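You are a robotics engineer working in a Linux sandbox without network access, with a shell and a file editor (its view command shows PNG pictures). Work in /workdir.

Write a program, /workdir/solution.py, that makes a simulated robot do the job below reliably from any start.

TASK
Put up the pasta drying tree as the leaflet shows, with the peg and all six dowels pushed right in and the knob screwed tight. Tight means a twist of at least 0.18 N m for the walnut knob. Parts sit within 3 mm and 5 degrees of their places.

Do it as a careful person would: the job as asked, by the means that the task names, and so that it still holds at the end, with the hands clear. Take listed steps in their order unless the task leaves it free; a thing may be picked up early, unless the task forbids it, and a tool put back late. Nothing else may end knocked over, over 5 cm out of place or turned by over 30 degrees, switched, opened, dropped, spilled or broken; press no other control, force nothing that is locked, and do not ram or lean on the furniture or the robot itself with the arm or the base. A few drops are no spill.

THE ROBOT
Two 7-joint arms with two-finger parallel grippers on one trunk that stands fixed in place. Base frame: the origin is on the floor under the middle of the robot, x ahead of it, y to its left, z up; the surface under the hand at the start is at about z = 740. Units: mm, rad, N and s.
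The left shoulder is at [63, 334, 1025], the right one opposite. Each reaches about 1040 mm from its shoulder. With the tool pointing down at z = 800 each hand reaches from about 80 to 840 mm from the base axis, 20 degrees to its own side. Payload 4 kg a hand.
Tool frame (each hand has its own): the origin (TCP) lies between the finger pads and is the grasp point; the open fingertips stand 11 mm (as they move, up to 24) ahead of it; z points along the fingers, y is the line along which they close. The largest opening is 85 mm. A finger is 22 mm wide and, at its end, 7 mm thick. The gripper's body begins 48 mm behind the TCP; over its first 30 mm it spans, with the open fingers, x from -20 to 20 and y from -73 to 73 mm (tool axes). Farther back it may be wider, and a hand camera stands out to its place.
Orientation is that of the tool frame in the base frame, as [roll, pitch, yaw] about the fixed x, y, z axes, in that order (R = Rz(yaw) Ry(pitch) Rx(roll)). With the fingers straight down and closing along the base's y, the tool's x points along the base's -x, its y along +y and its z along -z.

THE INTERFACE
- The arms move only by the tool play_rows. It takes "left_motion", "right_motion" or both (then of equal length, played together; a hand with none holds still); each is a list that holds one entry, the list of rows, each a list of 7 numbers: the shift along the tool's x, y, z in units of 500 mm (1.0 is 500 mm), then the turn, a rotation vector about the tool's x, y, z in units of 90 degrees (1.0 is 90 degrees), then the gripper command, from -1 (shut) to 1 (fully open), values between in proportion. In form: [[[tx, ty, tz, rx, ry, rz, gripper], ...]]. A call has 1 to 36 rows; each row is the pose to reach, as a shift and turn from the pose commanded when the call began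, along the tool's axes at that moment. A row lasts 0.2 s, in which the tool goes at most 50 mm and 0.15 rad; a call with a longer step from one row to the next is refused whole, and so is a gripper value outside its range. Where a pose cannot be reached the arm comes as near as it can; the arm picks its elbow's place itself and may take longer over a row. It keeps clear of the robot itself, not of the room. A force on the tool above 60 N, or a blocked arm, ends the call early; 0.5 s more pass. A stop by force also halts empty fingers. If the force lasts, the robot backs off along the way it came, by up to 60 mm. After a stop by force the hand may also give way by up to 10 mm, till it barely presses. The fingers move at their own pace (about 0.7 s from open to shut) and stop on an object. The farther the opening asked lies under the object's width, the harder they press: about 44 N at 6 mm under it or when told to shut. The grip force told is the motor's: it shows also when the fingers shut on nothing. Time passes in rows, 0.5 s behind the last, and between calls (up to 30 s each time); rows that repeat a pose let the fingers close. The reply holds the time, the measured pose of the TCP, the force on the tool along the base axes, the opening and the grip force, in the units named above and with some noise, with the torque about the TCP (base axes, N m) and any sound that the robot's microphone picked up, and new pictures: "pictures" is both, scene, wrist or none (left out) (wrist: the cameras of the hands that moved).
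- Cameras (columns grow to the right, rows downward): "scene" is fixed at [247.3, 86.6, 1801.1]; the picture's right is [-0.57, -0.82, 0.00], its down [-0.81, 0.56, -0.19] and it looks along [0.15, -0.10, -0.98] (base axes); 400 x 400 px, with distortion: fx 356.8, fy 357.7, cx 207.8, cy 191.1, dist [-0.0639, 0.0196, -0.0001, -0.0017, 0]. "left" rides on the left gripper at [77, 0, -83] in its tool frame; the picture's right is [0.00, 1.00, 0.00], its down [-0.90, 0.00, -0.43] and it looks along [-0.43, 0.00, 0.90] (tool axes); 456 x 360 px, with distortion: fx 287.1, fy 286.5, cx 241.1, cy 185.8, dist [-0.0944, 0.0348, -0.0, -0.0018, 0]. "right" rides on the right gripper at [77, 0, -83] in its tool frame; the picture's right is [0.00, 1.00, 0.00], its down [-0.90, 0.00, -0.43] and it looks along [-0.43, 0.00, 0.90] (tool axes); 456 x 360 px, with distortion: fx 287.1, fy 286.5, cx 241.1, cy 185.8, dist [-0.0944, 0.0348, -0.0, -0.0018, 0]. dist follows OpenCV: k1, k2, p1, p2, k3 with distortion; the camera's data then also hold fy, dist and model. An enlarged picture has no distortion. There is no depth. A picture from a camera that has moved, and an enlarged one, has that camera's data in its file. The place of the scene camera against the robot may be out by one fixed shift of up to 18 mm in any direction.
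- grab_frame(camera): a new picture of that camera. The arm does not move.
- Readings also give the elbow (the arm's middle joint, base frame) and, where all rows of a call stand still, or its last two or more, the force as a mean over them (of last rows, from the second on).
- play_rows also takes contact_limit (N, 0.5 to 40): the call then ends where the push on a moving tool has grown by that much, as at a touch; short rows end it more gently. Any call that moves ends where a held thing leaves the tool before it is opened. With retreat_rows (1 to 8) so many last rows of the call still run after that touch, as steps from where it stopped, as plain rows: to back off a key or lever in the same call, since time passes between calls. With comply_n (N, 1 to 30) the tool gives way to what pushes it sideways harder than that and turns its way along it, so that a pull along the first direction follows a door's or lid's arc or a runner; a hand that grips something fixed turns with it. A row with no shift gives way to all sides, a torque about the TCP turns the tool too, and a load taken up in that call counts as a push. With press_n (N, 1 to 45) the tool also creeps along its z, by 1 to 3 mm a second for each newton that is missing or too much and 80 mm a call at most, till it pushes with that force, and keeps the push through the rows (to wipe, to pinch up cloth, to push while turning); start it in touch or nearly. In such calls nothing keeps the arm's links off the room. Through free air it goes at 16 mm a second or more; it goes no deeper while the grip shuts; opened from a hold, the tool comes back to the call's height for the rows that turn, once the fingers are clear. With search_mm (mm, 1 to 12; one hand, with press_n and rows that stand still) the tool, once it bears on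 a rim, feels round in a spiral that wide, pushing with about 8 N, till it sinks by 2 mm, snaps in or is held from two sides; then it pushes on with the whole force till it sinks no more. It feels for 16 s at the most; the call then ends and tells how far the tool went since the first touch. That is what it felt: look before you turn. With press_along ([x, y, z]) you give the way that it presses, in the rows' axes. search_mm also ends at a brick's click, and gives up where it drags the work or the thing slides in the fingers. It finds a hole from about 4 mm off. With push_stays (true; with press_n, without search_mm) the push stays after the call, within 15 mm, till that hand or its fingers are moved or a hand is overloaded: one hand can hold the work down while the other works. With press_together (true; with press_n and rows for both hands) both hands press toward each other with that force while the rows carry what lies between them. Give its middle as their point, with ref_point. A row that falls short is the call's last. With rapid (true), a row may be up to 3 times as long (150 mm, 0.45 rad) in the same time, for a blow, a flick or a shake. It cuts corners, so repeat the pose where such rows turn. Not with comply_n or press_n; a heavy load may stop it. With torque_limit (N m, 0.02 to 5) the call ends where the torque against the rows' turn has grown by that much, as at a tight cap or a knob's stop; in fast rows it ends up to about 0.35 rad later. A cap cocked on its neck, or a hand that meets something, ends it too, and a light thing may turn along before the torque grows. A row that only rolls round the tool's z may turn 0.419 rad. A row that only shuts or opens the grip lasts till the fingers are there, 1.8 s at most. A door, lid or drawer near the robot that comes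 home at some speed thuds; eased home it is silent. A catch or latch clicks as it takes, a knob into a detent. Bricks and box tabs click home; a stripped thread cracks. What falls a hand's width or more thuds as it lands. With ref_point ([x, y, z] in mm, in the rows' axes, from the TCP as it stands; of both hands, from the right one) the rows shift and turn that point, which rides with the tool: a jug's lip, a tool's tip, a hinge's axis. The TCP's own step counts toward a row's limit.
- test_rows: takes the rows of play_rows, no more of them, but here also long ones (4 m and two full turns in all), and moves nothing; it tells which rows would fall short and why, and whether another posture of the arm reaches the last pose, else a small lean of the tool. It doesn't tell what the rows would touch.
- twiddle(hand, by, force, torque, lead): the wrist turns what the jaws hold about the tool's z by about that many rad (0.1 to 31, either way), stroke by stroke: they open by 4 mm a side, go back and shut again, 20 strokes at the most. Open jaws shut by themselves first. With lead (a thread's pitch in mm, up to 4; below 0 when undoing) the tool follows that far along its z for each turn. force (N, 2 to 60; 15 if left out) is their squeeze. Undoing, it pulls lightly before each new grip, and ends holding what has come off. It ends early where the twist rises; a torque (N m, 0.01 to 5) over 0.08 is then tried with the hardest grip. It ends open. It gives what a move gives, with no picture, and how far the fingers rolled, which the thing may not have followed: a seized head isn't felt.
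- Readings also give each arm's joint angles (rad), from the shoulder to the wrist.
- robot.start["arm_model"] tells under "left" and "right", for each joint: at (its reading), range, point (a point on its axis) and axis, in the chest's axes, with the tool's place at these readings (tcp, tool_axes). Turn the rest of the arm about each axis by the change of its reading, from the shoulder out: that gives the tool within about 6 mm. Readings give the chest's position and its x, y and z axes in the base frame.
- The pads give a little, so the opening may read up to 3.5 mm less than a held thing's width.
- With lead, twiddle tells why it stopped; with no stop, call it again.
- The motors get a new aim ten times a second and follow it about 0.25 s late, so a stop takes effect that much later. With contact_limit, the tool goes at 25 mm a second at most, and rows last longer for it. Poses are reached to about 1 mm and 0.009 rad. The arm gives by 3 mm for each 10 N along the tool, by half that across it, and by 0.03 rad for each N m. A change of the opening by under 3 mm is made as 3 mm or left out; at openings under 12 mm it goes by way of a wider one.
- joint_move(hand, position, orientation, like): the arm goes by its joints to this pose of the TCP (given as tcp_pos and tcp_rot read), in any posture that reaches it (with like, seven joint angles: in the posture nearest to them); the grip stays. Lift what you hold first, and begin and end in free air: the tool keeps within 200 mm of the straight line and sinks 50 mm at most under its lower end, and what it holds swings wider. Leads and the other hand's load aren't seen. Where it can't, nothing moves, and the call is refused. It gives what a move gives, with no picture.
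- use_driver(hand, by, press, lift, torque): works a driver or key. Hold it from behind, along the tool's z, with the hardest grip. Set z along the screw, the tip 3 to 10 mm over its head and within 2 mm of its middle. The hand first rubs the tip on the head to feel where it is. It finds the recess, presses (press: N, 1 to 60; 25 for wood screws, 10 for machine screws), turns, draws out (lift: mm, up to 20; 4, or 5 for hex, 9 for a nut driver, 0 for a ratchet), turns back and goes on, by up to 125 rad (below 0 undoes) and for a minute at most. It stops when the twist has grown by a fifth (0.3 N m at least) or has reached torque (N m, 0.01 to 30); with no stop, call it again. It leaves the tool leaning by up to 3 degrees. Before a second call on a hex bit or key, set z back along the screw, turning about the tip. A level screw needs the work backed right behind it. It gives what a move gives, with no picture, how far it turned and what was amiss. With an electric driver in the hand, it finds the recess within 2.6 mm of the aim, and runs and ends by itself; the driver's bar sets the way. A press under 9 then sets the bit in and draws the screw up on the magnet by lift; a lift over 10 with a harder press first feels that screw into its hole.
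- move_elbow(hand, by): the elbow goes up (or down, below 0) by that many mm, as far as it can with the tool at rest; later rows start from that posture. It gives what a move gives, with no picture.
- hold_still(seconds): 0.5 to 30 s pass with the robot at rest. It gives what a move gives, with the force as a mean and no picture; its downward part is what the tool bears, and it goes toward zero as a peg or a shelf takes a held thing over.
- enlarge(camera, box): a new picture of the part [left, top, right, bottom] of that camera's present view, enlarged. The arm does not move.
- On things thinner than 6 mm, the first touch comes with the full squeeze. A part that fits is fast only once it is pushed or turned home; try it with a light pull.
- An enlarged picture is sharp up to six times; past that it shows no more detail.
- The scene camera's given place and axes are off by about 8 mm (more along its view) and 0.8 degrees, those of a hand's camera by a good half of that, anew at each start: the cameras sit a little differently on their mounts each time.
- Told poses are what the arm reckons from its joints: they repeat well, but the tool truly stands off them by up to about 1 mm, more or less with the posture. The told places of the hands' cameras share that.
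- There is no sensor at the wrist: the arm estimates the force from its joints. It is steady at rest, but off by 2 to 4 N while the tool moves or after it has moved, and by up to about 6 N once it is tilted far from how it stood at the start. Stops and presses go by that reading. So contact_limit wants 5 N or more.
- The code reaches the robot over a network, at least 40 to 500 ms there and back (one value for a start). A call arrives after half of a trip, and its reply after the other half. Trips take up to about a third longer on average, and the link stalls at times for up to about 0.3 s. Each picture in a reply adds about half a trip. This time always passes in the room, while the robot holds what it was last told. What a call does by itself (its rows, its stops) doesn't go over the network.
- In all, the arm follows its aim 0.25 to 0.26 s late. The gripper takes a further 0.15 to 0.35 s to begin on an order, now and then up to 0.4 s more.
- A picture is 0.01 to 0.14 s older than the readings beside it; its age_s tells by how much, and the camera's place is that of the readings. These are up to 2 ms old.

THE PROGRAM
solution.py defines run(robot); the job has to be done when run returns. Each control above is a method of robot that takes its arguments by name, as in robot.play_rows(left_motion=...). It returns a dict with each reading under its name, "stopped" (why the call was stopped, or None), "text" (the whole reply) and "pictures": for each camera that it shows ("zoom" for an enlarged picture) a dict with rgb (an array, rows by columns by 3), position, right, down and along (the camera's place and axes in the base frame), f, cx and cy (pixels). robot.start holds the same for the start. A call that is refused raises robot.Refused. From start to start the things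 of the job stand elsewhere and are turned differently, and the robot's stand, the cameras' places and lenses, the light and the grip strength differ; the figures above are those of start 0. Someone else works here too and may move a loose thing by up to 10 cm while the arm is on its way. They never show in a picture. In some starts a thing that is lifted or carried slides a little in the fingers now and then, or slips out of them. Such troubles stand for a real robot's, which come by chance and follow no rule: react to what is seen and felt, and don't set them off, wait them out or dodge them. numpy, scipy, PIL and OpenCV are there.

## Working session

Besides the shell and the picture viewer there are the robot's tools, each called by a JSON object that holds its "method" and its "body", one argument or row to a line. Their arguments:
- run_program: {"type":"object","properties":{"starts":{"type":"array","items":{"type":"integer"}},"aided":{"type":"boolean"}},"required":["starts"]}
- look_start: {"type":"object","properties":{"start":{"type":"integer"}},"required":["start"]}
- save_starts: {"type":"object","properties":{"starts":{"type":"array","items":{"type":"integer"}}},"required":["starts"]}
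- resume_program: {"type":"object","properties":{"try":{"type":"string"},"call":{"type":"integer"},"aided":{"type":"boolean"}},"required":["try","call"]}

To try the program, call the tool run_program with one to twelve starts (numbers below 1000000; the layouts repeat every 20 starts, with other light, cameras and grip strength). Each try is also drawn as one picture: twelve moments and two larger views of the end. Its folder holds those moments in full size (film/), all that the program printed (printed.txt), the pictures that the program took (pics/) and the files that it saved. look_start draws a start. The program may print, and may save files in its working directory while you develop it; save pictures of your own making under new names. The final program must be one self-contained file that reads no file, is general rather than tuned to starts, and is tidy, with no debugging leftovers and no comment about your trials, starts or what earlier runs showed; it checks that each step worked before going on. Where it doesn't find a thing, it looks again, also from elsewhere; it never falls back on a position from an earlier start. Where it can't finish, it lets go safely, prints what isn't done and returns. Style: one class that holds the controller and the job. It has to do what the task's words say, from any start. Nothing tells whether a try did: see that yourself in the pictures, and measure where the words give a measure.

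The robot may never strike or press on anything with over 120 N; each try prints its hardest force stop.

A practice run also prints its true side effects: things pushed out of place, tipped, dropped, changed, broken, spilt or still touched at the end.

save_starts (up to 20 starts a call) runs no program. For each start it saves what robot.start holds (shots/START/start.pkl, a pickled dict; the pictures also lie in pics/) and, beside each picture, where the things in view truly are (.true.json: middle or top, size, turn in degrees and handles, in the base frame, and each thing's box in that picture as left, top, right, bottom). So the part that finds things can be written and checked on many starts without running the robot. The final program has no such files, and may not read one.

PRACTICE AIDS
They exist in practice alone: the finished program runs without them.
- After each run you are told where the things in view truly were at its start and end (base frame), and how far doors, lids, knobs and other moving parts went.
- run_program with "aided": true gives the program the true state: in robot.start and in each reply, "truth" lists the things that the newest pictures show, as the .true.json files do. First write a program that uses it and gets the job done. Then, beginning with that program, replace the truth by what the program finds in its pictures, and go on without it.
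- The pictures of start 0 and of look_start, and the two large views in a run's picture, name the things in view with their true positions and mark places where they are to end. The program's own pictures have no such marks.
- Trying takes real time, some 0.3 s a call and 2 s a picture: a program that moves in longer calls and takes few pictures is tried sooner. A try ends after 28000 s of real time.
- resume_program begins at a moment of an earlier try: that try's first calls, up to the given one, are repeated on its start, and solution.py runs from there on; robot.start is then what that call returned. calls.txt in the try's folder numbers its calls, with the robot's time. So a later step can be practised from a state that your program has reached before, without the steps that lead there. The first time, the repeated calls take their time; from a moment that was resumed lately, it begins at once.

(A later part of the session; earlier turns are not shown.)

```bash
cd /workdir && sed -n 1,520p src/b_job.py
```

```text
# ---------------------------------------------------------------- the job

OTHER = {"left": "right", "right": "left"}
PARK = {"left": shift(290, 420, 1130) @ facing(120), "right": shift(290, -440, 1130) @ facing(-120)}
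LOOKOUTS = {hand: [shift(x, y, 1110) @ facing(heading, tilt) for x, y, heading, tilt in places] for hand, places in {
    "left": [(480, 330, 90, -14), (540, 230, 180, -28), (390, 250, 180, -14), (500, 180, 90, -14),
             (520, 420, 90, -14), (480, -20, 90, -14), (470, 330, 0, -12)],
    "right": [(390, -170, 180, -14), (540, -170, 180, -28), (450, -60, 0, -12), (560, -330, -90, -14),
              (400, -360, 180, -14), (500, -20, -90, -14), (450, -320, 0, -12)]}.items()}
EXITS = [(0, 0, 0), (50, 0, 0), (120, 0, 0), (0, 130, 0), (200, 0, 0), (80, 150, 0), (300, 0, 0), (150, 0, 0.2),
         (150, 0, -0.3)]
TRUNK = ball_chain((-30, 0, 600), (-30, 0, 1100), 150)
STACK = ["foot", "post", "peg", "head", "knob"]
DOWELS = [f"dowel {k}" for k in range(1, 7)]
ON_TABLE = [3, 3, 0.7, 0.004, 0.004, 0.1]
IN_FINGERS = [2.5, 0.6, 2.5, 0.008, 0.06, 0.008]
SLIDES = [shift(z=z) for z in (-5, 5, -10, 10, -15, 15)]
TREE_SPOT, PEG_HEADING, DOWEL_SIDE = np.array([470.0, -10.0]), 115.0, 105.0
ABOVE_DOWELS = [grip(sixth @ shift(z=19.3), 90, 0, 58, 0) for sixth in SIXTHS]
KNOB_TWIST = 0.27
GOOD_FIT = 0.4
LOST_TOUCH = "left the tool"


def kind(name):
    return PARTS[name.split()[0]]


class DryingTree:
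    """The controller and the job. A step that goes wrong raises RuntimeError, and is then tried anew."""

    def __init__(self, robot):
        self.robot, self.reading = robot, robot.start
        self.lens, self.mount, self.table_tone = {}, {}, {}
        for hand in SIDE:
            picture = robot.start["pictures"][hand]
            axes = Rotation.from_matrix(np.c_[picture["right"], picture["down"], picture["along"]]).as_matrix()
            self.mount[hand] = inv(self.tool(hand)) @ frame(picture["position"], axes)
            self.lens[hand] = picture["f"], np.array([picture["cx"], picture["cy"]])
        self.asked = {hand: 85.0 for hand in SIDE}
        self.load = {hand: None for hand in SIDE}
        self.where, self.doubts = {}, {}
        self.tree = []
        self.backdrop = cKDTree([[2000.0, 0, 0]])
        self.way_out = {}
        self.pending = None
        self.upset = set()

    # ------------------------------------------------------------ readings and plain moves

    def tool(self, hand):
        axes = Rotation.from_euler("xyz", self.reading[f"{hand}_tcp_rot"]).as_matrix()
        return frame(self.reading[f"{hand}_tcp_pos"], axes)

    def joints(self, hand):
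        return np.array(self.reading[f"{hand}_joint angles"])

    def opening(self, hand):
        return self.reading[f"{hand}_opening"]

    def force(self, hand):
        return np.array(self.reading[f"{hand}_wrist_force"])

    def order(self, control, **arguments):
        """Makes a call, keeps track of what the hands carry, and tells why the call stopped early, if it did."""
        self.reading = getattr(self.robot, control)(**arguments)
        stopped = self.reading["stopped"] or ""
        for hand, load in self.load.items():
            if load:
                self.where[load.name] = self.tool(hand) @ load.pose
                if LOST_TOUCH in stopped or abs(self.opening(hand) - load.width) > 4.5:
                    self.check_load(hand)
        return stopped

    def check_load(self, hand):
        """Lets the fingers settle, and makes sure that they still hold their part as before."""
        load, self.load[hand] = self.load[hand], None
        self.order("hold_still", seconds=1.5)
        if self.opening(hand) < 2.5:
            del self.where[load.name]
            raise RuntimeError(f"the {load.name} has left the fingers")
        self.load[hand], before, load.width = load, load.width, self.opening(hand)
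        if abs(load.width - before) > 4.5:
            raise RuntimeError(f"the {load.name} has slid in the fingers")

    def motion(self, hand, rows):
        """A hand's argument for rows of shifts (mm) and turns (rad) in its tool's axes."""
        rows = np.c_[np.array(rows) / ([500] * 3 + [np.pi / 2] * 3), [self.asked[hand] / 42.5 - 1] * len(rows)]
        return {f"{hand}_motion": [rows.tolist()]}

    def play(self, hand, rows, **options):
        return self.order("play_rows", **self.motion(hand, rows), **options)

    def glide(self, hand, pose, step=25.0, **options):
        """Goes straight to a pose."""
        change = inv(self.tool(hand)) @ pose
        row = np.r_[change[:3, 3], rotvec(change)]
        count = min(35, int(max(norm(row[:3]) / step, norm(row[3:]) / 0.1)) + 1)
        stopped = self.play(hand, np.minimum(np.arange(1, count + 2) / count, 1)[:, None] * row, **options)
        return self.glide(hand, pose, step, **options) if LOST_TOUCH in stopped else stopped

    def set_fingers(self, hand, opening):
        self.asked[hand] = min(opening, 85.0)
        self.play(hand, np.zeros((2, 6)))

    # ------------------------------------------------------------ planned moves

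    def wall(self):
        """How far to the left the arm may go."""
        return max(590, self.where["rest"][1, 3] + 300 if "rest" in self.where else 0)

    def posture(self, hand, pose, near=None):
        """The most comfortable joint angles for a pose, with their cost; None if it is out of reach."""
        found = []
        for swivel in range(-15, 80, 10):
            for joints, elbow in inverse(hand, pose, swivel):
                strain = np.clip(0.5 - (JOINT_RANGE - abs(joints)), 0, None)
                if strain.max() < 0.42:
                    cost = (((swivel - 25) / 60) ** 2 + 8 * strain @ strain + 5 * max(0.7 - abs(joints[3]), 0)
                            + 3 * max(0.4 - abs(joints[5]), 0) + max(elbow[1] + 100 - self.wall(), 0) / 10
                            + 1.5 * max(abs(joints[4]) - 1.5, 0))
                    cost += 0 if near is None else 0.5 * ((joints - near) ** 2).sum()
                    found.append(Record(joints=joints, cost=cost))
        return min(found, key=lambda p: p.cost, default=None)

    def arm_balls(self, hand, joints, opening, tool=None):
        reckoned, elbow, wrist = forward(hand, joints)
        tool, balls = reckoned if tool is None else tool, hand_balls(opening)
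        balls[:, :3] = moved(tool, balls[:, :3])
        balls = [balls, ball_chain((shoulder(hand) + elbow) / 2, elbow, 58), ball_chain(elbow, wrist, 52)]
        if self.load[hand]:
            skin = moved(tool @ self.load[hand].pose, kind(self.load[hand].name).skin)
            balls.append(np.c_[skin, np.zeros(len(skin))])
        return np.vstack(balls)

    def room(self, hand, bodies, skip=()):
        """The clearance of each of these sets of balls from all that is known, up to 60 mm."""
        balls = np.vstack(bodies)
        points, radii = balls[:, :3], balls[:, 3]
        gaps = np.min([points[:, 2] - TABLE, self.wall() - points[:, 1], 1000 - points[:, 0]], 0)
        clouds = [(EYE, self.backdrop)]
        carried = self.load[hand].name if self.load[hand] else None
        clouds += [(pose, kind(name).cloud) for name, pose in self.where.items() if name not in (carried, *skip)]
        for pose, cloud in clouds:
            gaps = np.minimum(gaps, cloud.query(moved(inv(pose), points), distance_upper_bound=120)[0])
        other = OTHER[hand]
        near = np.vstack([TRUNK, self.arm_balls(other, self.joints(other), self.opening(other), self.tool(other))])
        gaps = np.minimum(gaps, (cdist(points, near[:, :3]) - near[:, 3]).min(1)) - radii
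        return np.minimum(np.minimum.reduceat(gaps, np.cumsum([0] + [len(b) for b in bodies[:-1]])), 60)

    def burden(self, hand, poses, opening, skip=()):
        """How awkward these poses are for an arm; infinite if one is out of reach or touches something."""
        first = self.posture(hand, poses[0])
        postures = [first] + [first and self.posture(hand, pose, first.joints) for pose in poses[1:]]
        if None in postures:
            return np.inf
        room = self.room(hand, [self.arm_balls(hand, p.joints, opening) for p in postures], skip)
        return np.inf if room.min() < 0.5 else np.mean([p.cost for p in postures]) + 3 / room.min()

    def slack(self, hand, postures):
        """By how much a path through these joint angles keeps its distance; the ends may be closer."""
        bodies, error = [], self.tool(hand)[:3, 3] - forward(hand, postures[0])[0][:3, 3]
        for a, b in zip(postures[:-1], postures[1:]):
            leg = np.linspace(a, b, int(abs(b - a).max() / 0.07) + 6)
            tools = [frame(e) @ forward(hand, joints)[0] for joints, e in zip(leg, np.linspace(error, 0, len(leg)))]
            heights, error = np.array(tools)[:, 2, 3], 0 * error
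            if heights.min() < heights[[0, -1]].min() - 40:
                return -np.inf
            bodies += [self.arm_balls(hand, joints, self.opening(hand), tool) for joints, tool in zip(leg, tools)]
        room = self.room(hand, bodies)
        track = np.array([body[0, :3] for body in bodies])
        from_ends = [room[k] - 3 + 0.12 * norm(track - track[k], axis=1) for k in (0, -1)]
        return (room - np.min([*from_ends, 0 * room + 22], 0)).min()

    def routes(self, hand, pose):
        """Free ways to a pose, as lists of stops with their joint angles, the plainest first."""
        start, goal, spare = self.tool(hand), self.posture(hand, pose), []
        exits = [[[shift(*inwards * (shoulder(hand) - end[:3, 3])[:2], up) @ end @ shift(z=-back)] * (up + back > 0)
                  for up, back, inwards in EXITS] for end in (start, pose)]
        routes = [exits[0][a] + exits[1][b] + [pose] for a, b in sorted(np.ndindex(len(EXITS), len(EXITS)), key=sum)]
        lifted = [route for route in routes if len(route) == 3]
        routes += [[a, between(a, b, 0.5), b, c] for a, b, c in lifted] + [[a, PARK[hand], b, c] for a, b, c in lifted]
        upright = frame(start[:3, 3] + 30 * UP) @ facing(bearing(-start[:3, 0]))
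        routes += [[upright, *last, pose] for last in exits[1]]
        for route in routes if goal else []:
            postures = [self.posture(hand, stop, goal.joints if gap(stop, pose)[1] < 1 else self.joints(hand))
                        for stop in route[:-1]] + [goal]
            if None not in postures and all(abs(p.joints[3]) > 0.62 for p in postures[:-1]):
                postures = [self.joints(hand)] + [p.joints for p in postures]
                stops = [(stop if joints is b else forward(hand, joints)[0], joints)
                         for a, b, stop in zip(postures, postures[1:], route) for joints in stages(hand, a, b)]
                slack = self.slack(hand, postures)
                if slack >= 0 and len(stops) == len(route):
                    yield stops
                elif slack > -14:
                    spare.append((len(stops) - min(slack, 0), stops))
        if goal and min(start[2, 3], pose[2, 3]) > 1090 and not self.load[hand]:
            yield [(pose, goal.joints)]
        yield from (stops for _, stops in sorted(spare, key=lambda option: option[0]))

    def jump(self, hand, pose, joints, splits=2):
        """Moves by the joints, in shorter stages if need be; tells whether the arm agreed to."""
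        try:
            stopped = self.order("joint_move", hand=hand, position=pose[:3, 3].tolist(), like=joints.tolist(),
                                 orientation=Rotation.from_matrix(pose[:3, :3]).as_euler("xyz").tolist())
        except self.robot.Refused:
            halfway = (self.joints(hand) + joints) / 2
            return (splits > 0 and self.slack(hand, [self.joints(hand), joints]) > -8
                    and self.jump(hand, forward(hand, halfway)[0], halfway, splits - 1)
                    and self.jump(hand, pose, joints, splits - 1))
        if stopped and LOST_TOUCH not in stopped:
            raise RuntimeError(f"the {hand} hand was stopped on its way: {stopped}")
        return not stopped

    def travel(self, hand, pose):
        """Goes to a pose by the joints, over whatever is in the way."""
        for _ in range(4):
            start = self.tool(hand)
            if max(gap(start, pose)) < 2:
                return
            for route in islice(self.routes(hand, pose), 12):
                if all(self.jump(hand, *stop) for stop in route):
                    return
                if max(gap(start, self.tool(hand))) > 2:
                    break
            else:
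                break
        raise RuntimeError(f"the {hand} hand finds no free way")

    def park(self, hand):
        self.travel(hand, PARK[hand])

    # ------------------------------------------------------------ seeing

    def look(self, hand, points=None):
        """A picture of a hand's camera, enlarged on these points."""
        self.order("hold_still", seconds=0.5)
        tool, size = self.tool(hand), np.array([WIDTH, HEIGHT])
        view = Record(hand=hand, tool=tool, camera=tool @ self.mount[hand], f=self.lens[hand][0],
                      centre=self.lens[hand][1], fingers=placed(fingers(self.opening(hand)), tool))
        box = np.r_[0, 0, size]
        if points is not None:
            uv = np.clip(pixels(view, points), 0, size)
            span = np.clip(((np.ptp(uv, axis=0) + 24) / size).max(), 0.2, 1) * size
            corner = np.clip((uv.min(0) + uv.max(0) - span) / 2, 0, size - span)
            box = np.r_[corner, corner + span]
        picture = self.robot.enlarge(camera=hand, box=box.round().astype(int).tolist())["pictures"]["zoom"]
        rgb = np.zeros((HEIGHT, WIDTH, 3), np.float32)
        rgb[:picture["rgb"].shape[0], :picture["rgb"].shape[1]] = picture["rgb"][:HEIGHT, :WIDTH]
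        view.f, view.centre = picture["f"], np.array([picture["cx"], picture["cy"]])
        view.smooth, view.tones = cv2.GaussianBlur(rgb, (0, 0), 0.7), tones(rgb)
        view.blind = grown(silhouette(view, view.fingers), 11)
        if hand not in self.table_tone:
            ground = on_level(view, np.dstack(np.meshgrid(range(WIDTH), range(HEIGHT))), TABLE)
            self.table_tone[hand] = np.median(view.tones[~view.blind & (abs(ground[..., 0] - 500) < 140)], 0)
        view.tones -= self.table_tone[hand]
        return view

    def body(self, name):
        return placed(kind(name).shape, self.where[name])

    def surroundings(self, name, view):
        """What may hide a part in a view."""
        other = OTHER[view.hand]
        near = [n for n, pose in self.where.items()
                if n not in (name, "rest") and (n in self.tree or any(x and x.name == n for x in self.load.values()))]
        return [self.body(n) for n in near] + [placed(fingers(self.opening(other)), self.tool(other))]

    def refit(self, name, view, spread, pivot, starts=None, earlier=()):
        """Measures a part anew, near where it is thought to be; tells whether it was there."""
        found = max((fit(kind(name).shape, [view, *earlier], start, spread, pivot, self.surroundings(name, view))
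                     for start in starts or [self.where[name]]), key=lambda result: result.support)
        if found.score > GOOD_FIT:
            self.where[name] = found.pose
        return found.score > GOOD_FIT

    def middle(self, name):
        return moved(self.where[name], kind(name).middle)

    def sightings(self, view, name):
        """The patches of a picture that look like a loose part, each with its likely poses."""
        part, found, fallen = kind(name), [], self.fallen(name)
        patches = strands if fallen and part is kind("dowel") else blobs
        rest = material(view, "wood") & (part is kind("dowel") or fallen)
        ground = material(view, "table") | material(view, "marble") | view.blind | rest
        tree = silhouette(view, [s for n in self.tree[1:] if name != "foot" for s in self.body(n)])
        for strictness in (0, 1, -1):
            for blob in patches(view, material(view, part.colour, strictness), TABLE + 16):
                if (blob.whole and part.length[0] < blob.length < part.length[1]
                        and part.width[0] * (0.5 if fallen else 1) < blob.width < part.width[1]
                        and self.backdrop.query(blob.middle)[0] > 25 and tree[blob.patch].mean() < 0.3
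                        and all((blob.patch & other.patch).sum() < 0.4 * blob.patch.sum() for other in found)):
                    around = grown(blob.patch, 15) & ~grown(blob.patch, 7)
                    blob.guesses = guesses(view, blob, part, part.lies if fallen else part.lies[:1],
                                           TABLE + 16 * (rest[around].mean() > 0.15))
                    if ground[around].mean() > 0.6 and blob.guesses[0].overlap > 0.5:
                        found.append(blob)
        return sorted(found, key=lambda blob: -blob.guesses[0].overlap)

    def fallen(self, name):
        """Whether a mishap may have left parts of this kind lying anyhow."""
        return name.split()[0] in self.upset

    def settle(self, name, views, blob):
        """The pose of the part behind a patch in the first of these views, however it has come to rest."""
        part, found = kind(name), []
        for floor in (0, 10, 20, 28):
            for guess in guesses(views[0], blob, part, part.lies, TABLE + floor)[:9]:
                drawn = [(view, (silhouette(view, placed(part.shape, guess.pose)) > 0) & ~view.blind) for view in views]
                found.append((np.mean(np.concatenate([material(v, part.colour, -1)[d] for v, d in drawn])), guess.pose))
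        fits = []
        for _, start in sorted(found, key=lambda option: -option[0])[:14]:
            roll = 0.15 if name == "head" else 0.001
            swing = 6 / max(part.length[0], 30)
            fits.append(fit(part.shape, views, start, [3, 3, 3, swing, swing, roll], start @ frame(part.middle),
                            self.surroundings(name, views[0])))
        best = max(fits, key=lambda result: result.support)
        return fit(part.shape, views, best.pose, [1, 1, 1, swing / 3, swing / 3, roll / 3], best.pose @ frame(part.middle))

    def note_backdrop(self, view):
        """Takes pale things at the back, such as the leaflet, for walls that lean away from their near edges."""
        for blob in blobs(view, material(view, "marble"), TABLE):
            if blob.length > 200 or not blob.whole and blob.edge[:, 0].max() > 820:
                edge = blob.edge[(blob.edge[:, 0] > 600) & (blob.edge[:, 0] < 1000)]
                strips = edge[:, 1] // 12
                near = [edge[strips == strip][edge[strips == strip, 0].argmin()] for strip in set(strips)]
                wall = [(x + 0.45 * h, y, TABLE + h) for x, y in near for h in range(0, 290, 12)]
                self.backdrop = cKDTree(np.vstack([self.backdrop.data, *wall]))

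    def note_parts(self, view, names):
        """Notes roughly where these loose parts lie; tells which of them were seen."""
        seen = set()
        for group in {name.split()[0] for name in names}:
            wanted = sorted(name for name in names if name.startswith(group))
            others = [self.middle(n) for n in self.where if n.startswith(group) and n not in wanted + self.tree]
            found = [b for b in self.sightings(view, group) if all(norm((b.middle - m)[:2]) > 20 for m in others)]
            for name, blob in zip(wanted, found):
                self.where[name] = blob.guesses[0].pose
                self.doubts[name] = [guess.pose for guess in blob.guesses[1:3]]
                seen.add(name)
        return seen

    def tour(self, hand, near=None):
        """Pictures from one lookout after another; if a point is given, those that look towards it come first."""
        def distance(lookout):
            return 0 if near is None else norm(moved(lookout @ self.mount[hand], [0, 0, 450])[:2] - near[:2])

        self.set_fingers(hand, 85)
        for lookout in sorted(LOOKOUTS[hand], key=distance):
            if next(self.routes(hand, lookout), None):
                self.travel(hand, lookout)
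                yield self.look(hand)

    def search(self, hand, names, near=None):
        """Looks from one place after another till these loose parts are seen, and forgets those that are not."""
        missing = {name for name in names if name not in self.tree}
        for count, view in enumerate(self.tour(hand, near) if missing else []):
            if not self.tree:
                self.note_backdrop(view)
            missing -= self.note_parts(view, missing)
            if not missing and (count or near is not None):
                break
        self.where = {name: pose for name, pose in self.where.items() if name not in missing}

    def survey(self):
        for hand, names in (("left", ["rest", *DOWELS]), ("right", STACK)):
            self.search(hand, names)
            self.park(hand)

    def find(self, hand, name):
        """Looks for a part that is not where it was."""
        last = name if name in self.where else "foot"
        self.search(hand, ["rest", *DOWELS] if name in DOWELS else [name],
                    self.middle(last) if last in self.where else None)
        if name not in self.where:
            raise RuntimeError(f"the {name} is not to be seen")

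    def viewpoint(self, hand, target, heading, tilt, distance):
        """The tool's pose that puts a point in the middle of the picture."""
        camera = facing(heading, tilt) @ self.mount[hand]
        return frame(target - distance * camera[:3, 2] - camera[:3, 3], facing(heading, tilt))

    def measure(self, hand, name):
        """Measures a loose part that is in view, roughly where it is thought to be."""
        part, middle = kind(name), self.middle(name)
        view = self.look(hand, np.vstack([extent(self.body(name)) + d for d in ([12, 12, 0], [-12, -12, 0])]))
        starts = [self.where[name], *self.doubts.pop(name, [])]
        for blob in self.sightings(view, name):
            if norm((blob.middle - middle)[:2]) < 18:
                starts += [guess.pose for guess in blob.guesses[:3]]
        if name == "post" or name in DOWELS:
            starts += [start @ slide for start in starts[:2] for slide in SLIDES]
        if name == "post":
            starts = [start @ roll for start in starts for roll in SIXTHS[:3]]
        if name == "head":
            starts += [starts[0] @ turn("z", angle) for angle in (15, 30, 45)]
        return self.refit(name, view, ON_TABLE, frame(middle), starts) and self.coloured(name, view)

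    def coloured(self, name, view):
        """Whether the picture has the part's colour where the part is thought to be."""
        drawn = (silhouette(view, self.body(name)) > 0) & ~view.blind
        return drawn.any() and material(view, kind(name).colour, -1)[drawn].mean() > 0.4

    def measure_foot(self, view):
        """Measures the bare foot in a view, with any heading; tells whether it was there."""
        pose = frame(self.where["foot"][:3, 3]) @ turn("z", bearing(self.where["foot"][:3, 0]))
        for spread in (12, 3):
            pose = fit(FOOT[:1], [view], pose, [spread, spread, spread, 0.008, 0.008, 0.001], pose).pose
        starts = [pose @ turn("z", angle) for angle in (0, 15, -15, 30)]
        found = max((fit(FOOT[:4], [view], start, [1.5, 1.5, 2, 0.01, 0.01, 0.12], start @ shift(z=26))
                     for start in starts), key=lambda result: result.support)
        self.where["foot"] = found.pose
        return found.score > 0.6

    def calibrate(self, hand):
        """Looks at the foot from several sides. That gives the camera's true place on the hand, and the
        foot's pose with the way of its cross hole."""
        if "foot" not in self.where:
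            self.find(hand, "foot")
        sights = []
        for heading, tilts in ((10, (15, 0)), (-70, (15, 0)), (-160, (-40, -25)), (-240, (5, -15, -30))):
            poses = [self.viewpoint(hand, self.middle("foot"), -heading * SIDE[hand], t, 240) for t in tilts]
            poses = [pose for pose in poses if self.burden(hand, [pose, shift(z=-15) @ pose], 85) < 2.5]
            if poses:
                self.travel(hand, poses[0])
                view = self.look(hand, extent(self.body("foot")))
                if not self.measure_foot(view):
                    del self.where["foot"]
                    raise RuntimeError("the foot is not where it was seen")
                sights.append((view, self.where["foot"]))

        def misfit(x):
            socket = shift(x[6], x[7], TABLE + 40) @ turn("z", x[8])
            errors = [inv(socket) @ view.camera @ twist(x[:6]) @ inv(view.camera) @ pose @ shift(z=40)
                      for view, pose in sights]
            return np.concatenate([x[:3] / 25, x[3:6] * 40] + [np.r_[e[:3, 3], 100 * rotvec(e)] for e in errors])

        sights = [(view, pose @ min(SIXTHS, key=lambda s: gap(pose @ s, sights[-1][1])[1])) for view, pose in sights]
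        while len(sights) > 2:
            last = sights[-1][1]
            solved = least_squares(misfit, np.r_[np.zeros(6), last[:2, 3], bearing(last[:3, 0])])
            errors = abs(solved.fun[6:]).reshape(-1, 6).max(1)
            if errors.max() < 1.3:
                break
            del sights[errors.argmax()]
        else:
            raise RuntimeError("the views of the foot disagree")
        hole = max(SIXTHS[:3], key=lambda s: sum(
            fit(FOOT, [view], pose @ s, [0.2, 0.2, 0.2, 0.002, 0.002, 0.005], pose).support for view, pose in sights))
        self.mount[hand] = self.mount[hand] @ twist(solved.x[:6])
        self.where["foot"] = shift(*solved.x[6:8], TABLE) @ turn("z", solved.x[8]) @ hole

    def move_tree(self, change):
        for name in self.tree:
            self.where[name] = change @ self.where[name]

    def refit_tree(self, name, view, spread, pivot):
        """Measures one part of the tree anew; the others go with it."""
        before = self.where[name]
        if not self.refit(name, view, spread, frame(pivot)):
            raise RuntimeError(f"the {name} is not where it was")
        self.where[name], change = before, self.where[name] @ inv(before)
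        self.move_tree(change)

    def find_tree(self):
        """Measures the tree anew from high above, wherever it stands and however it is turned."""
        hand, before = "right", self.where["foot"]
        shape = [s for name in self.tree for s in placed(self.body(name), inv(before))]
        for wide in self.tour(hand, self.middle("foot")):
            pose = frame(disc(wide, material(wide, "marble"), TABLE + 26, 80) - self.middle("foot")) @ before
            uv = pixels(wide, extent(placed(FOOT, pose)))
            if (uv < 0).any() or (uv > [WIDTH, HEIGHT]).any() or norm((wide.camera - pose)[:2, 3]) < 90:
                continue
            close = self.look(hand, extent(placed(FOOT, pose)))
            pose = fit(FOOT[:1], [close], pose, [6, 6, 1, 0.004, 0.004, 0.001], pose).pose
            found = max((fit(shape, [wide, close], pose @ turn("z", angle), [1, 1, 0.7, 0.003, 0.003, 0.08], pose)
                         for angle in range(0, 360, 15)),
                        key=lambda result: result.support - gap(result.pose, before)[1] / 100)
            if found.score > GOOD_FIT:
                self.move_tree(shift(*found.pose[:2, 3], TABLE) @ turn("z", bearing(found.pose[:3, 0])) @ inv(before))
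                return self.park(hand)
        raise RuntimeError("the foot is not to be seen")

    # ------------------------------------------------------------ handling

    def pick(self, hand, name, ends, grips):
        """Takes a loose part with one of these grips that also suits one of its end poses."""
        for _ in range(5):
            if name not in self.where:
                self.find(hand, name)
            hold = self.choose_grip(hand, name, ends, grips)
            if not hold:
                raise RuntimeError(f"there is no way to grip the {name}")
            self.set_fingers(hand, hold.opening)
            self.travel(hand, shift(z=60) @ self.where[name] @ hold.pose)
            if not self.measure(hand, name):
                self.find(hand, name)
                continue
            hold = self.choose_grip(hand, name, ends, grips, near=self.tool(hand))
            if hold and gap(self.tool(hand), self.where[name] @ hold.pose)[1] < 25 and self.take(hand, name, hold):
                return
        raise RuntimeError(f"the {name} could not be taken")

    def take(self, hand, name, hold):
        """Comes down on a part, makes sure that it is still there, grips it and lifts it; tells whether that worked."""
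        goal = self.where[name] @ hold.pose
        self.asked[hand], self.way_out[hand] = hold.opening, shift(z=45) @ goal
        self.glide(hand, shift(z=45) @ goal)
        self.glide(hand, goal, step=5, contact_limit=8)
        if gap(self.tool(hand), goal)[0] < 4:
            view = self.look(hand, extent(self.body(name)))
            if (self.refit(name, view, [1, 1, 0.7, 0.004, 0.004, 0.015], frame(self.middle(name)))
                    and self.coloured(name, view)):
                origin = self.where[name]
                if gap(self.tool(hand), origin @ hold.pose)[0] > 0.8:
                    self.glide(hand, origin @ hold.pose)
                self.set_fingers(hand, 0)
                if -4.5 < self.opening(hand) - hold.width < 2:
                    self.load[hand] = Record(name=name, pose=inv(self.tool(hand)) @ origin, width=hold.width,
                                             origin=origin)
```

```bash
cd /workdir && sed -n 521,1061p src/b_job.py
```

```text
                else:
                    self.set_fingers(hand, hold.opening)
        self.glide(hand, shift(z=30 if self.load[hand] else 60) @ self.tool(hand))
        del self.way_out[hand]
        return self.load[hand] is not None

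    def grip_options(self, hand, name, lie, grips):
        """The ways in which an arm can grip a part that lies so, the easiest first."""
        options = []
        for pose in [lie, lie @ FLIP] if name in DOWELS else [lie]:
            for hold in grips:
                tool = pose @ hold.pose
                for play in (20, 11) if abs(tool[2, 1]) < 0.15 and tool[2, 2] < -0.5 else ():
                    cost = self.burden(hand, [tool, shift(z=60) @ tool], hold.width + play, [name]) + 6 / play
                    if cost < np.inf:
                        cost += min(self.burden(hand, [shift(z=z) @ tool for z in (150, 240)], hold.width + play), 3)
                    options.append(Record(**vars(hold), lie=pose, opening=hold.width + play, cost=cost + hold.toll))
        return sorted((option for option in options if option.cost < np.inf), key=lambda option: option.cost)

    def choose_grip(self, hand, name, ends, grips, near=None):
        options = self.grip_options(hand, name, self.where[name], grips)
        for hold in options:
            hold.cost += min(self.burden(hand, [end @ hold.pose], hold.width, [name, *self.tree]) for end in ends)
            hold.cost += 0 if near is None else gap(hold.lie @ hold.pose, near)[1] / 30
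        hold = min(options, key=lambda option: option.cost, default=None)
        if hold and hold.cost < np.inf:
            self.where[name] = hold.lie
            return hold

    def carry(self, hand, name, ends, grips):
        """Moves a loose part to whichever of these poses suits the arm."""
        self.pick(hand, name, ends, grips)
        load = self.load[hand]
        self.put_down(hand, min(ends, key=lambda end: gap(end, load.origin)[1] / 200 + self.burden(
            hand, [end @ inv(load.pose), shift(z=25) @ end @ inv(load.pose)], load.width + 16)))

    def relay(self, hand, name, shun=()):
        """Lays a part at a free place, so turned that this hand can grip it well for its joint."""
        part, lie = kind(name), self.where[name]
        lie = shift(*-self.middle(name)[:2], TABLE - extent(self.body(name))[:, 2].min()) @ lie
        others = [moved(pose, kind(n).skin) for n, pose in self.where.items() if n != name]
        others = cKDTree(np.vstack([*others, *shun, self.backdrop.data]))

        def crowding(end):
            return (max(70 - others.query(moved(end, part.skin))[0].min(), 0) / 20
                    + norm((moved(end, part.middle) - self.middle(name))[:2]) / 400)

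        ends = []
        for heading in range(0, 360, 30):
            end = min((shift(x, y * SIDE[hand]) @ turn("z", heading) @ lie
                       for x in range(400, 601, 40) for y in range(60, 421, 40)), key=crowding)
            ends += [(hold.cost + crowding(end), end) for hold in self.grip_options(hand, name, end, part.grips)[:1]]
        ends = [end for _, end in sorted(ends, key=lambda option: option[0])[:4]]
        for carrier in (hand, OTHER[hand]) if ends else ():
            if self.choose_grip(carrier, name, ends, part.spare):
                self.park(OTHER[carrier])
                self.carry(carrier, name, ends, part.spare)
                return self.park(carrier)
        raise RuntimeError(f"there is no way to grip the {name}")

    def lay_ready(self, hand, name):
        """Makes sure that a part lies where and how a hand can grip it for its joint."""
        if name not in self.where:
            self.find(hand, name)
        if not any(hold.cost < 10 for hold in self.grip_options(hand, name, self.where[name], kind(name).grips)):
            self.relay(hand, name)

    def regard(self, hand, view):
        """Measures how the held part sits in the fingers."""
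        load = self.load[hand]
        pivot = view.tool @ shift(z=fingertip(load.width) - 10)
        if not (self.refit(load.name, view, IN_FINGERS, pivot)
                or self.refit(load.name, view, 4 * np.array(IN_FINGERS), pivot,
                              [self.where[load.name] @ slide for slide in [EYE, *SLIDES]])):
            raise RuntimeError(f"the {load.name} is not to be seen in the fingers")
        load.pose = inv(view.tool) @ self.where[load.name]

    def let_go(self, hand):
        """Opens the fingers and draws them back."""
        width, self.load[hand] = self.opening(hand), None
        self.way_out[hand] = self.tool(hand) @ shift(z=-45)
        self.set_fingers(hand, width + 16)
        self.glide(hand, self.way_out.pop(hand))

    def put_down(self, hand, pose, height=25):
        goal = pose @ inv(self.load[hand].pose)
        if max(gap(self.tool(hand), shift(z=height) @ goal)) > 8:
            self.travel(hand, shift(z=height) @ goal)
        self.glide(hand, shift(z=height - 13) @ goal)
        self.glide(hand, shift(z=-0.5) @ goal, step=3, contact_limit=10)
        self.let_go(hand)

    def hold_tree(self, hand, pose, width):
        """Comes along the fingers to this pose on the tree and grips it."""
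        self.way_out[hand] = pose @ shift(z=-45)
        self.glide(hand, pose @ shift(z=-35))
        self.glide(hand, pose, step=5, contact_limit=8)
        if gap(self.tool(hand), pose)[0] < 4:
            self.set_fingers(hand, 0)
        if not -4.5 < self.opening(hand) - width < 2.5:
            raise RuntimeError(f"the {hand} hand has no hold on the tree")

    def free_hands(self):
        """Takes the hands out of the work, puts back what they hold, and parks them."""
        for hand in sorted(self.way_out, key=lambda h: not self.load[h]):
            if not self.load[hand]:
                self.set_fingers(hand, self.opening(hand) + 16)
            self.glide(hand, self.way_out.pop(hand), step=5, contact_limit=25)
        for hand in sorted(SIDE, key=lambda h: bool(self.load[h])):
            if self.load[hand]:
                self.put_down(hand, self.load[hand].origin, 75)
            if self.tool(hand)[2, 3] < 1100:
                self.glide(hand, shift(z=1110 - self.tool(hand)[2, 3]) @ self.tool(hand))
            self.park(hand)

    # ------------------------------------------------------------ joining

    def mouths(self, name):
        """The frames of the holes that a part may go into, on its host; z is the way in."""
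        if name == "post":
            return "foot", [half @ shift(z=66) @ FLIP for half in HALVES]
        if name == "peg":
            far = abs(wrapped(bearing(self.where["foot"][:3, 0]) - PEG_HEADING)) > 90
            return "foot", [HALVES[int(far)] @ shift(-15.5, 0, 47) @ ACROSS]
        if name == "head":
            return "post", [sixth @ shift(z=215.5) @ FLIP for sixth in SIXTHS]
        if name == "knob":
            return "head", [sixth @ shift(z=38) @ FLIP for sixth in SIXTHS]
        return "head", [self.face()]

    def face(self):
        """The mouth of the hole in the head that is being worked on. The holes are filled anticlockwise."""
        faces = [sixth @ shift(-29, 0, 13) @ ACROSS for sixth in SIXTHS]
        dowels = [moved(inv(self.where["head"]), self.middle(name)) for name in self.tree if name in DOWELS]
        if dowels:
            return faces[(round(bearing(-dowels[-1]) / 60) + (not self.pending)) % 6]
        return min(faces, key=lambda face: abs(self.askew(face)))

    def askew(self, face):
        """By how much the tree has to turn for this hole to look towards the left hand."""
        return wrapped(DOWEL_SIDE - bearing(-(self.where["head"] @ face)[:3, 2]))

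    def seats(self, name):
        host, mouths = self.mouths(name)
        return [self.where[host] @ mouth @ shift(z=kind(name).depth) @ inv(kind(name).lead) for mouth in mouths]

    def hole(self, joint):
        return self.where[joint.host] @ joint.mouth

    def depth(self, joint):
        return (inv(self.hole(joint)) @ self.where[joint.name] @ kind(joint.name).lead)[2, 3]

    def inserted(self, joint, depth):
        """The tool's pose that holds the part in line with its hole, at this depth."""
        return self.hole(joint) @ shift(z=depth) @ inv(self.load[joint.hand].pose @ kind(joint.name).lead)

    def watch(self, joint, back):
        """Measures the held part and its hole in one picture, which reaches so far back from the mouth."""
        hole = self.hole(joint)
        view = self.look(joint.hand, moved(hole, [(x, y, z) for x in (-24, 24) for y in (-24, 24) for z in (-back, 30)]))
        self.regard(joint.hand, view)
        self.refit_tree(joint.host, view, [1.5, 1.5, 1, 0.006, 0.006, 0.03], hole[:3, 3])

    def bring(self, hand, name, standoff, aside=0.0):
        """Takes a part and brings it before its hole, a little aside so that the camera sees both."""
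        self.pick(hand, name, self.seats(name), kind(name).grips)
        host, mouths = self.mouths(name)
        joints = [Record(hand=hand, name=name, host=host, mouth=mouth, standoff=standoff, aside=aside,
                         felt=False, force=0) for mouth in mouths]
        joint = min(joints, key=lambda j: self.burden(
            hand, [self.inserted(j, -standoff), self.inserted(j, kind(name).depth)], self.load[hand].width, self.tree))
        self.travel(hand, self.inserted(joint, -standoff - 15) @ shift(x=-aside))
        return joint

    def line_up(self, joint):
        hand, aside = joint.hand, shift(x=-joint.aside)
        for _ in range(4):
            self.glide(hand, self.inserted(joint, -joint.standoff) @ aside)
            self.watch(joint, joint.standoff + 40)
            distance, angle = gap(self.tool(hand), self.inserted(joint, -joint.standoff) @ aside)
            if distance < 3 and angle < 2:
                self.glide(hand, self.inserted(joint, -joint.standoff))
                self.way_out[hand] = self.inserted(joint, -joint.standoff - 15)
                return
        raise RuntimeError(f"the {joint.name} does not come in line")

    def press(self, joint, force):
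        way = self.tool(joint.hand)[:3, :3].T @ self.hole(joint)[:3, 2]
        self.play(joint.hand, np.zeros((4, 6)), press_n=force, press_along=way.tolist())

    def push_in(self, joint, forces, least):
        """Pushes the held part into its hole, harder and harder, till it is seen to be home.
        It is let go if it is at least so deep."""
        home = kind(joint.name).depth
        self.line_up(joint)
        self.glide(joint.hand, self.inserted(joint, home + 2), step=3, contact_limit=forces[0] + 4)
        for force in forces:
            self.press(joint, force)
            self.watch(joint, 50)
            depth = self.depth(joint)
            if depth > home - 0.8 or depth < 6:
                break
        if force > 6:
            self.press(joint, 6)
        if depth < least:
            raise RuntimeError(f"the {joint.name} does not go in")
        self.joined(joint)
        self.let_go(joint.hand)

    def joined(self, joint):
        self.load[joint.hand] = None
        self.where[joint.name] = self.hole(joint) @ shift(z=kind(joint.name).depth) @ inv(kind(joint.name).lead)
        self.tree.append(joint.name)

    def squeeze(self, force, shifts):
        """Presses the hands towards each other while each shifts by so much; tells where they then are."""
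        motions = {}
        for hand, way in zip(SIDE, shifts):
            row = np.r_[self.tool(hand)[:3, :3].T @ way, 0, 0, 0]
            motions.update(self.motion(hand, np.outer([0.4, 0.8, 1, 1, 1, 1], row)))
        stopped = self.order("play_rows", **motions, press_n=force, press_together=True, ref_point=[0, 0, 0])
        if stopped and LOST_TOUCH not in stopped:
            raise RuntimeError(f"the hands were stopped: {stopped}")
        return np.array([self.tool(hand)[:3, 3] for hand in SIDE])

    def squeeze_in(self, joint, depth, force, limit):
        """Presses a dowel, now so deep, into the braced head; tells whether it was felt to come home.
        Loaded arms give sideways, which would jam it, so the hands are steered back onto their lines."""
        way, home = self.hole(joint)[:3, 2], kind(joint.name).depth
        places = origins = np.array([self.tool(hand)[:3, 3] for hand in SIDE])
        start, mended, moving_force = (places[0] - places[1]) @ way - depth, np.zeros((2, 3)), 0
        for _ in range(16):
            mend = np.clip((origins - places) @ (np.eye(3) - np.outer(way, way)), -2, 2)
            places, mended = self.squeeze(force, mend), mended + mend
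            last, depth = depth, (places[0] - places[1]) @ way - start
            moving_force = force if depth - last > 0.7 else moving_force
            felt = depth > home - 1 and force > moving_force + 3
            if felt or depth > home + 6 or force == limit and depth - last < 0.5:
                break
            if depth - last < 2.5 or depth > home - 1:
                force = min(force + 4, limit)
        self.squeeze(1, -mended)
        return felt

    def dowel_depth(self, joint):
        """Measures how deep a dowel sits, from where its outer end and the head are in one picture."""
        view = self.look("left", np.vstack([extent(self.body(name)) for name in (joint.name, "head")]))
        self.refit_tree("head", view, [2.5, 2.5, 0.7, 0.006, 0.006, 0.025], self.middle("head"))
        starts = [self.hole(joint) @ shift(z=depth - 75) for depth in (19, 13, 7)]
        if self.refit(joint.name, view, [0.15, 0.15, 3, 0.02, 0.02, 0.001], self.hole(joint), starts):
            return self.depth(joint)

    def dowel_end(self, joint):
        """Measures a dowel from both sides, which shows how far it droops; tells where its outer end is."""
        above, views = self.tool("left"), []
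        for aside in (-45, 45):
            self.glide("left", above @ shift(y=aside))
            views.append(self.look("left", extent(self.body(joint.name))))
        if not self.refit(joint.name, views[1], [0.7, 0.7, 3, 0.04, 0.04, 0.001], self.hole(joint), earlier=views[:1]):
            raise RuntimeError(f"the {joint.name} is not where it was")
        return moved(self.where[joint.name], [0, 0, -75])

    def push_by_end(self, joint):
        """Pushes a dowel that sits in its hole further in, with the edge of the shut fingers against its end.
        They lean, since the wrist is too weak for a hard push across the hand."""
        end, hole = self.dowel_end(joint), self.hole(joint)
        way, sag = hole[:3, 2], hole[2, 3] - end[2]
        touches = {tilt: prod(end - 1.5 * UP, bearing(-way), -tilt, 0) for tilt in (35, 45, 25, 12)}
        back = frame(-15 * way)
        touch = touches[min(touches, key=lambda t: self.burden("left", [back @ touches[t]], 0, self.tree)
                            + abs(t - 37) / 6)]
        self.set_fingers("left", 0)
        self.travel("left", back @ touch)
        self.way_out["left"] = back @ touch
        if self.glide("left", frame(11 * way) @ touch, step=2, contact_limit=6):
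            span = gap(self.tool("left"), self.tool("right"))[0]
            if norm(np.subtract(*self.squeeze(7, [sag * UP, 0 * UP]))) > span - 4:
                joint.felt = self.squeeze_in(joint, self.depth(joint), 21, 45)
        self.glide("left", back @ self.tool("left"))
        del self.way_out["left"]

    # ------------------------------------------------------------ the steps

    def set_foot(self):
        """Sets the foot where both hands can work on it, with its cross hole towards the right hand.
        Loose parts that lie in the way are laid aside first."""
        here = self.where["foot"]
        spots = np.vstack([here[:2, 3], TREE_SPOT + np.mgrid[-45:106:15, -90:91:15].reshape(2, -1).T])
        clear = {name: cdist(spots, moved(pose, kind(name).skin)[:, :2]).min(1) - 80
                 for name, pose in self.where.items() if name != "foot"}
        behind = self.backdrop.query(np.c_[spots, np.full(len(spots), TABLE + 229)])[0]
        away = norm(spots - TREE_SPOT, axis=1)
        cost = np.clip(away - 50, 0, None) + 0.2 * norm(spots - here[:2, 3], axis=1) + 3 * np.clip(210 - behind, 0, None)
        for name, room in clear.items():
            cost += np.clip(90 - 2 * room, 0, 60 if name in STACK else 500) + 30 * (room < 15)
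        if "rest" in self.where:
            cost += np.clip(300 - norm(spots - self.middle("rest")[:2], axis=1), 0, None)
        best = (cost - 15 * (np.arange(len(spots)) == 0)).argmin()
        ends = [shift(*spots[best], TABLE) @ turn("z", PEG_HEADING) @ half for half in HALVES]
        for name in STACK:
            if name in clear and clear[name][best] < 15:
                self.relay("right", name, [moved(ends[0], kind("foot").skin * [1.3, 1.3, 1])])
        if not any(gap(here, end)[0] < 20 and gap(here, end)[1] < 15 for end in ends):
            self.carry("right", "foot", ends, kind("foot").grips)

    def fit_post(self):
        self.lay_ready("right", "post")
        self.push_in(self.bring("right", "post", 10), (6, 12, 18), 38.5)

    def hold_post(self, side):
        """Grips the post low down with the left hand, from about this side."""
        holds = [grip(frame(self.middle("foot") + 79 * UP), side + a, -70, 22, 13).pose for a in (-30, 30)]
        hold = min(holds, key=lambda p: self.burden("left", [p, p @ shift(z=-60)], 40, self.tree))
        self.set_fingers("left", 46)
        self.travel("left", hold @ shift(z=-60))
        hold = inv(self.where["foot"]) @ hold
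        view = self.look("left", extent(self.body("foot")))
        self.refit_tree("foot", view, [2, 2, 0.7, 0.004, 0.004, 0.04], self.middle("foot"))
        self.hold_tree("left", self.where["foot"] @ hold, 22)

    def peg_depth(self, joint):
        """Measures from the side how deep the peg sits."""
        hole = self.hole(joint)
        poses = [self.viewpoint("right", hole[:3, 3], bearing(hole[:3, 2]) + side, tilt, 240)
                 for side in (-90, -65, -45, 65, 90) for tilt in (5, 20)]
        self.travel("right", min(poses, key=lambda pose: self.burden("right", [pose], self.opening("right"))))
        view = self.look("right", moved(hole, [(x, y, z) for x in (-35, 35) for y in (-35, 35) for z in (-45, 50)]))
        self.refit_tree("foot", view, [2, 2, 0.7, 0.004, 0.004, 0.03], hole[:3, 3])
        starts = [hole @ shift(z=-out) for out in range(0, 30, 5)]
        if not self.refit("peg", view, [0.3, 0.3, 2.5, 0.02, 0.02, 0.02], hole, starts):
            raise RuntimeError("the peg is not to be seen in the foot")
        return self.depth(joint)

    def nudge_peg(self, joint):
        """Pushes the peg by its end with the shut fingers, harder each time."""
        way = self.hole(joint)[:3, 2]
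        touch = prod(moved(self.where["peg"], [0, 0, -22]), bearing(way), 30, 0)
        joint.force, clear = min(joint.force + 12, 36), frame(20 * UP - 20 * way) @ touch
        self.set_fingers("right", 0)
        self.travel("right", clear)
        self.way_out["right"] = clear
        self.glide("right", frame(-8 * way) @ touch)
        self.glide("right", frame((60 - self.depth(joint)) * way) @ touch, step=2, contact_limit=joint.force)
        self.glide("right", self.way_out.pop("right"))
        self.set_fingers("right", 50)

    def fit_peg(self):
        """Pushes the peg in with the right hand while the left holds the post."""
        if not self.pending:
            self.lay_ready("right", "peg")
        joint = self.pending or self.bring("right", "peg", 8)
        self.hold_post(bearing(self.hole(joint)[:3, 2]))
        if self.pending:
            self.nudge_peg(joint)
        else:
            self.push_in(joint, (11, 16, 22), 12)
        self.pending = joint
        self.let_go("left")
        self.park("left")
        if self.peg_depth(joint) < kind("peg").depth - 1.2:
            raise RuntimeError("the peg is not right in")
        self.pending = None

    def fit_head(self):
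        self.lay_ready("right", "head")
        self.push_in(self.bring("right", "head", 20, 38), (6, 12, 18), 24)

    def fit_knob(self):
        """Sets the knob on the stud and screws it down till the twist has risen well past the one asked."""
        if self.pending:
            self.hold_from_above("knob", kind("knob").grips)
        else:
            self.lay_ready("right", "knob")
            joint = self.bring("right", "knob", 10, 20)
            self.line_up(joint)
            self.glide("right", self.inserted(joint, 12), step=2, contact_limit=6)
            if self.depth(joint) < 2:
                raise RuntimeError("the knob does not go on the stud")
            self.press(joint, 2)
            self.joined(joint)
            self.pending = joint
        for _ in range(5):
            if "torque asked" in self.order("twiddle", hand="right", by=12, force=15, torque=KNOB_TWIST, lead=1.0):
                break
        else:
            raise RuntimeError("the knob does not come tight")
        self.let_go("right")
        view = self.look("right", extent(self.body("knob") + self.body("head")))
        self.refit_tree("head", view, [2, 2, 0.7, 0.006, 0.006, 0.06], self.middle("head"))
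        if not self.refit("knob", view, [0.5, 0.5, 2, 0.01, 0.01, 0.001], frame(self.middle("knob"))):
            raise RuntimeError("the knob is not to be seen on the head")
        if self.depth(self.pending) < kind("knob").depth - 2.5:
            raise RuntimeError("the knob has stuck before it is down")
        self.pending = None

    def hold_from_above(self, name, holds, heading=180):
        """Has a look at the head, and grips it or the knob with the right hand, from near this heading."""
        hold = min(holds, key=lambda h: abs(wrapped(bearing(-(self.where[name] @ h.pose)[:3, 0]) - heading)))
        self.view_head(shift(z=45) @ self.where[name] @ hold.pose)
        self.hold_tree("right", self.where[name] @ hold.pose, hold.width)

    def view_head(self, pose):
        if self.asked["right"] < 75:
            self.set_fingers("right", 85)
        self.travel("right", pose)
        view = self.look("right", extent(self.body("head")))
        self.refit_tree("head", view, [3, 3, 0.7, 0.004, 0.004, 0.06], self.middle("head"))

    def turn_tree(self, face):
        """Turns the tree by its head till a hole looks towards the left hand.
        The turn goes a little too far and back, which centres the post in its socket."""
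        for _ in range(4):
            if abs(self.askew(face)) < 8:
                return
            self.hold_from_above("head", ABOVE_DOWELS, 180 - np.clip(self.askew(face), -70, 70) / 2)
            before, width = self.tool("right"), self.opening("right")
            roll = -np.radians(np.clip(self.askew(face), -70, 70))
            beyond = roll + 0.045 * np.sign(roll)
            rolls = [*np.linspace(0, beyond, int(abs(roll) / 0.1) + 2)[1:], beyond, beyond, roll, roll]
            self.play("right", np.outer(rolls, [0, 0, 0, 0, 0, 1]))
            if abs(self.opening("right") - width) > 2:
                raise RuntimeError("the head has slipped in the fingers")
            self.move_tree(self.tool("right") @ inv(before))
            self.let_go("right")
        raise RuntimeError("the tree does not turn")

    def brace(self, face):
        """Sets the right hand's fingertips behind the head, on either side of the opposite hole."""
        def behind(distance):
            far = self.where["head"] @ face @ shift(z=58 + distance)
            return prod(far[:3, 3], bearing(far[:3, 2]), -45, 15)

        self.view_head(shift(z=55) @ behind(4))
        self.set_fingers("right", 15)
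        self.way_out["right"] = shift(z=55) @ behind(8)
        self.glide("right", shift(z=28) @ behind(4))
        self.glide("right", behind(0.7), step=3, contact_limit=6)
        if gap(self.tool("right"), behind(0.7))[0] > 3:
            raise RuntimeError("the right hand does not come down behind the head")

    def next_dowel(self):
        """Of the loose dowels that can be gripped, the one nearest to the tree."""
        loose = [name for name in DOWELS if name not in self.tree]
        known = sorted((n for n in loose if n in self.where), key=lambda n: norm(self.middle(n) - self.middle("foot")))
        easy = (n for n in known for hold in self.grip_options("left", n, self.where[n], kind(n).grips) if hold.cost < 10)
        return next(easy, (known + loose)[0])

    def start_dowel(self, name):
        """Takes a dowel and pushes it in as hard as the grip allows."""
        joint = self.bring("left", name, 8)
        self.line_up(joint)
        self.glide("left", self.inserted(joint, 20), step=2, contact_limit=6)
        self.squeeze(7, np.zeros((2, 3)))
        depth = self.depth(joint)
        if depth < 4.5:
            raise RuntimeError(f"the {joint.name} does not go into its hole")
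        self.joined(joint)
        self.pending = joint
        joint.felt = self.squeeze_in(joint, depth, 14, 0.6 * self.reading["left_gripper_force"])
        self.let_go("left")

    def finish_dowel(self):
        """Pushes the last dowel by its end till it is seen to be home."""
        joint, pushes, misses = self.pending, 0, 0
        while True:
            viewpoint = self.hole(joint) @ shift(z=-60) @ kind("dowel").grips[0].pose @ shift(z=-50 - 50 * misses)
            if gap(self.tool("left"), viewpoint)[0] > 25:
                self.travel("left", viewpoint)
            depth = self.dowel_depth(joint)
            if depth is None and misses:
                self.tree.remove(joint.name)
                self.pending = None
                raise RuntimeError(f"the {joint.name} is not to be seen in the head")
            if depth is None:
                misses += 1
            elif depth > kind("dowel").depth - (1.6 if pushes > 1 else 0.9 if joint.felt else 0.2):
                self.pending = None
                return self.glide("left", frame(40 * UP - 90 * self.hole(joint)[:3, 2]) @ self.tool("left"))
            elif pushes == 3:
                raise RuntimeError(f"the {joint.name} does not go right in")
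            else:
                self.push_by_end(joint)
                self.set_fingers("left", 26)
                pushes += 1

    def fit_dowel(self):
        """Pushes a dowel in with the left hand while the right backs the head."""
        face = self.face()
        self.turn_tree(face)
        if self.pending:
            self.brace(face)
        else:
            name = self.next_dowel()
            self.lay_ready("left", name)
            self.brace(face)
            self.start_dowel(name)
        self.finish_dowel()
        self.glide("right", self.way_out.pop("right"))

    def fit_foot(self):
        self.calibrate("right")
        self.set_foot()
        self.park("right")
        self.calibrate("left")
        self.park("left")
        self.tree.append("foot")

    def remaining(self):
        unfinished = [self.pending.name] if self.pending else []
        return unfinished + [name for name in STACK + DOWELS if name not in self.tree]

    def take_stock(self):
        """Frees the hands and looks for everything anew."""
        self.free_hands()
        if self.tree:
            self.find_tree()
        self.survey()

    def work(self):
        """Does one step after another, and takes stock before the first and after each mishap."""
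        mishaps, in_a_row = 0, 0
        while self.remaining() and mishaps < 12 and in_a_row < 4:
            try:
                if in_a_row or not self.where:
                    self.take_stock()
                getattr(self, "fit_" + self.remaining()[0].split()[0])()
                in_a_row = 0
            except (RuntimeError, self.robot.Refused) as mishap:
                print(f"Mishap: {mishap}.")
                mishaps, in_a_row = mishaps + 1, in_a_row + 1
        for _ in range(3):
            try:
                self.free_hands()
                break
            except (RuntimeError, self.robot.Refused) as mishap:
                print(f"Mishap: {mishap}.")
        print(f"Not done: {', '.join(self.remaining())}." if self.remaining() else "The tree is up.")


def run(robot):
    DryingTree(robot).work()
```

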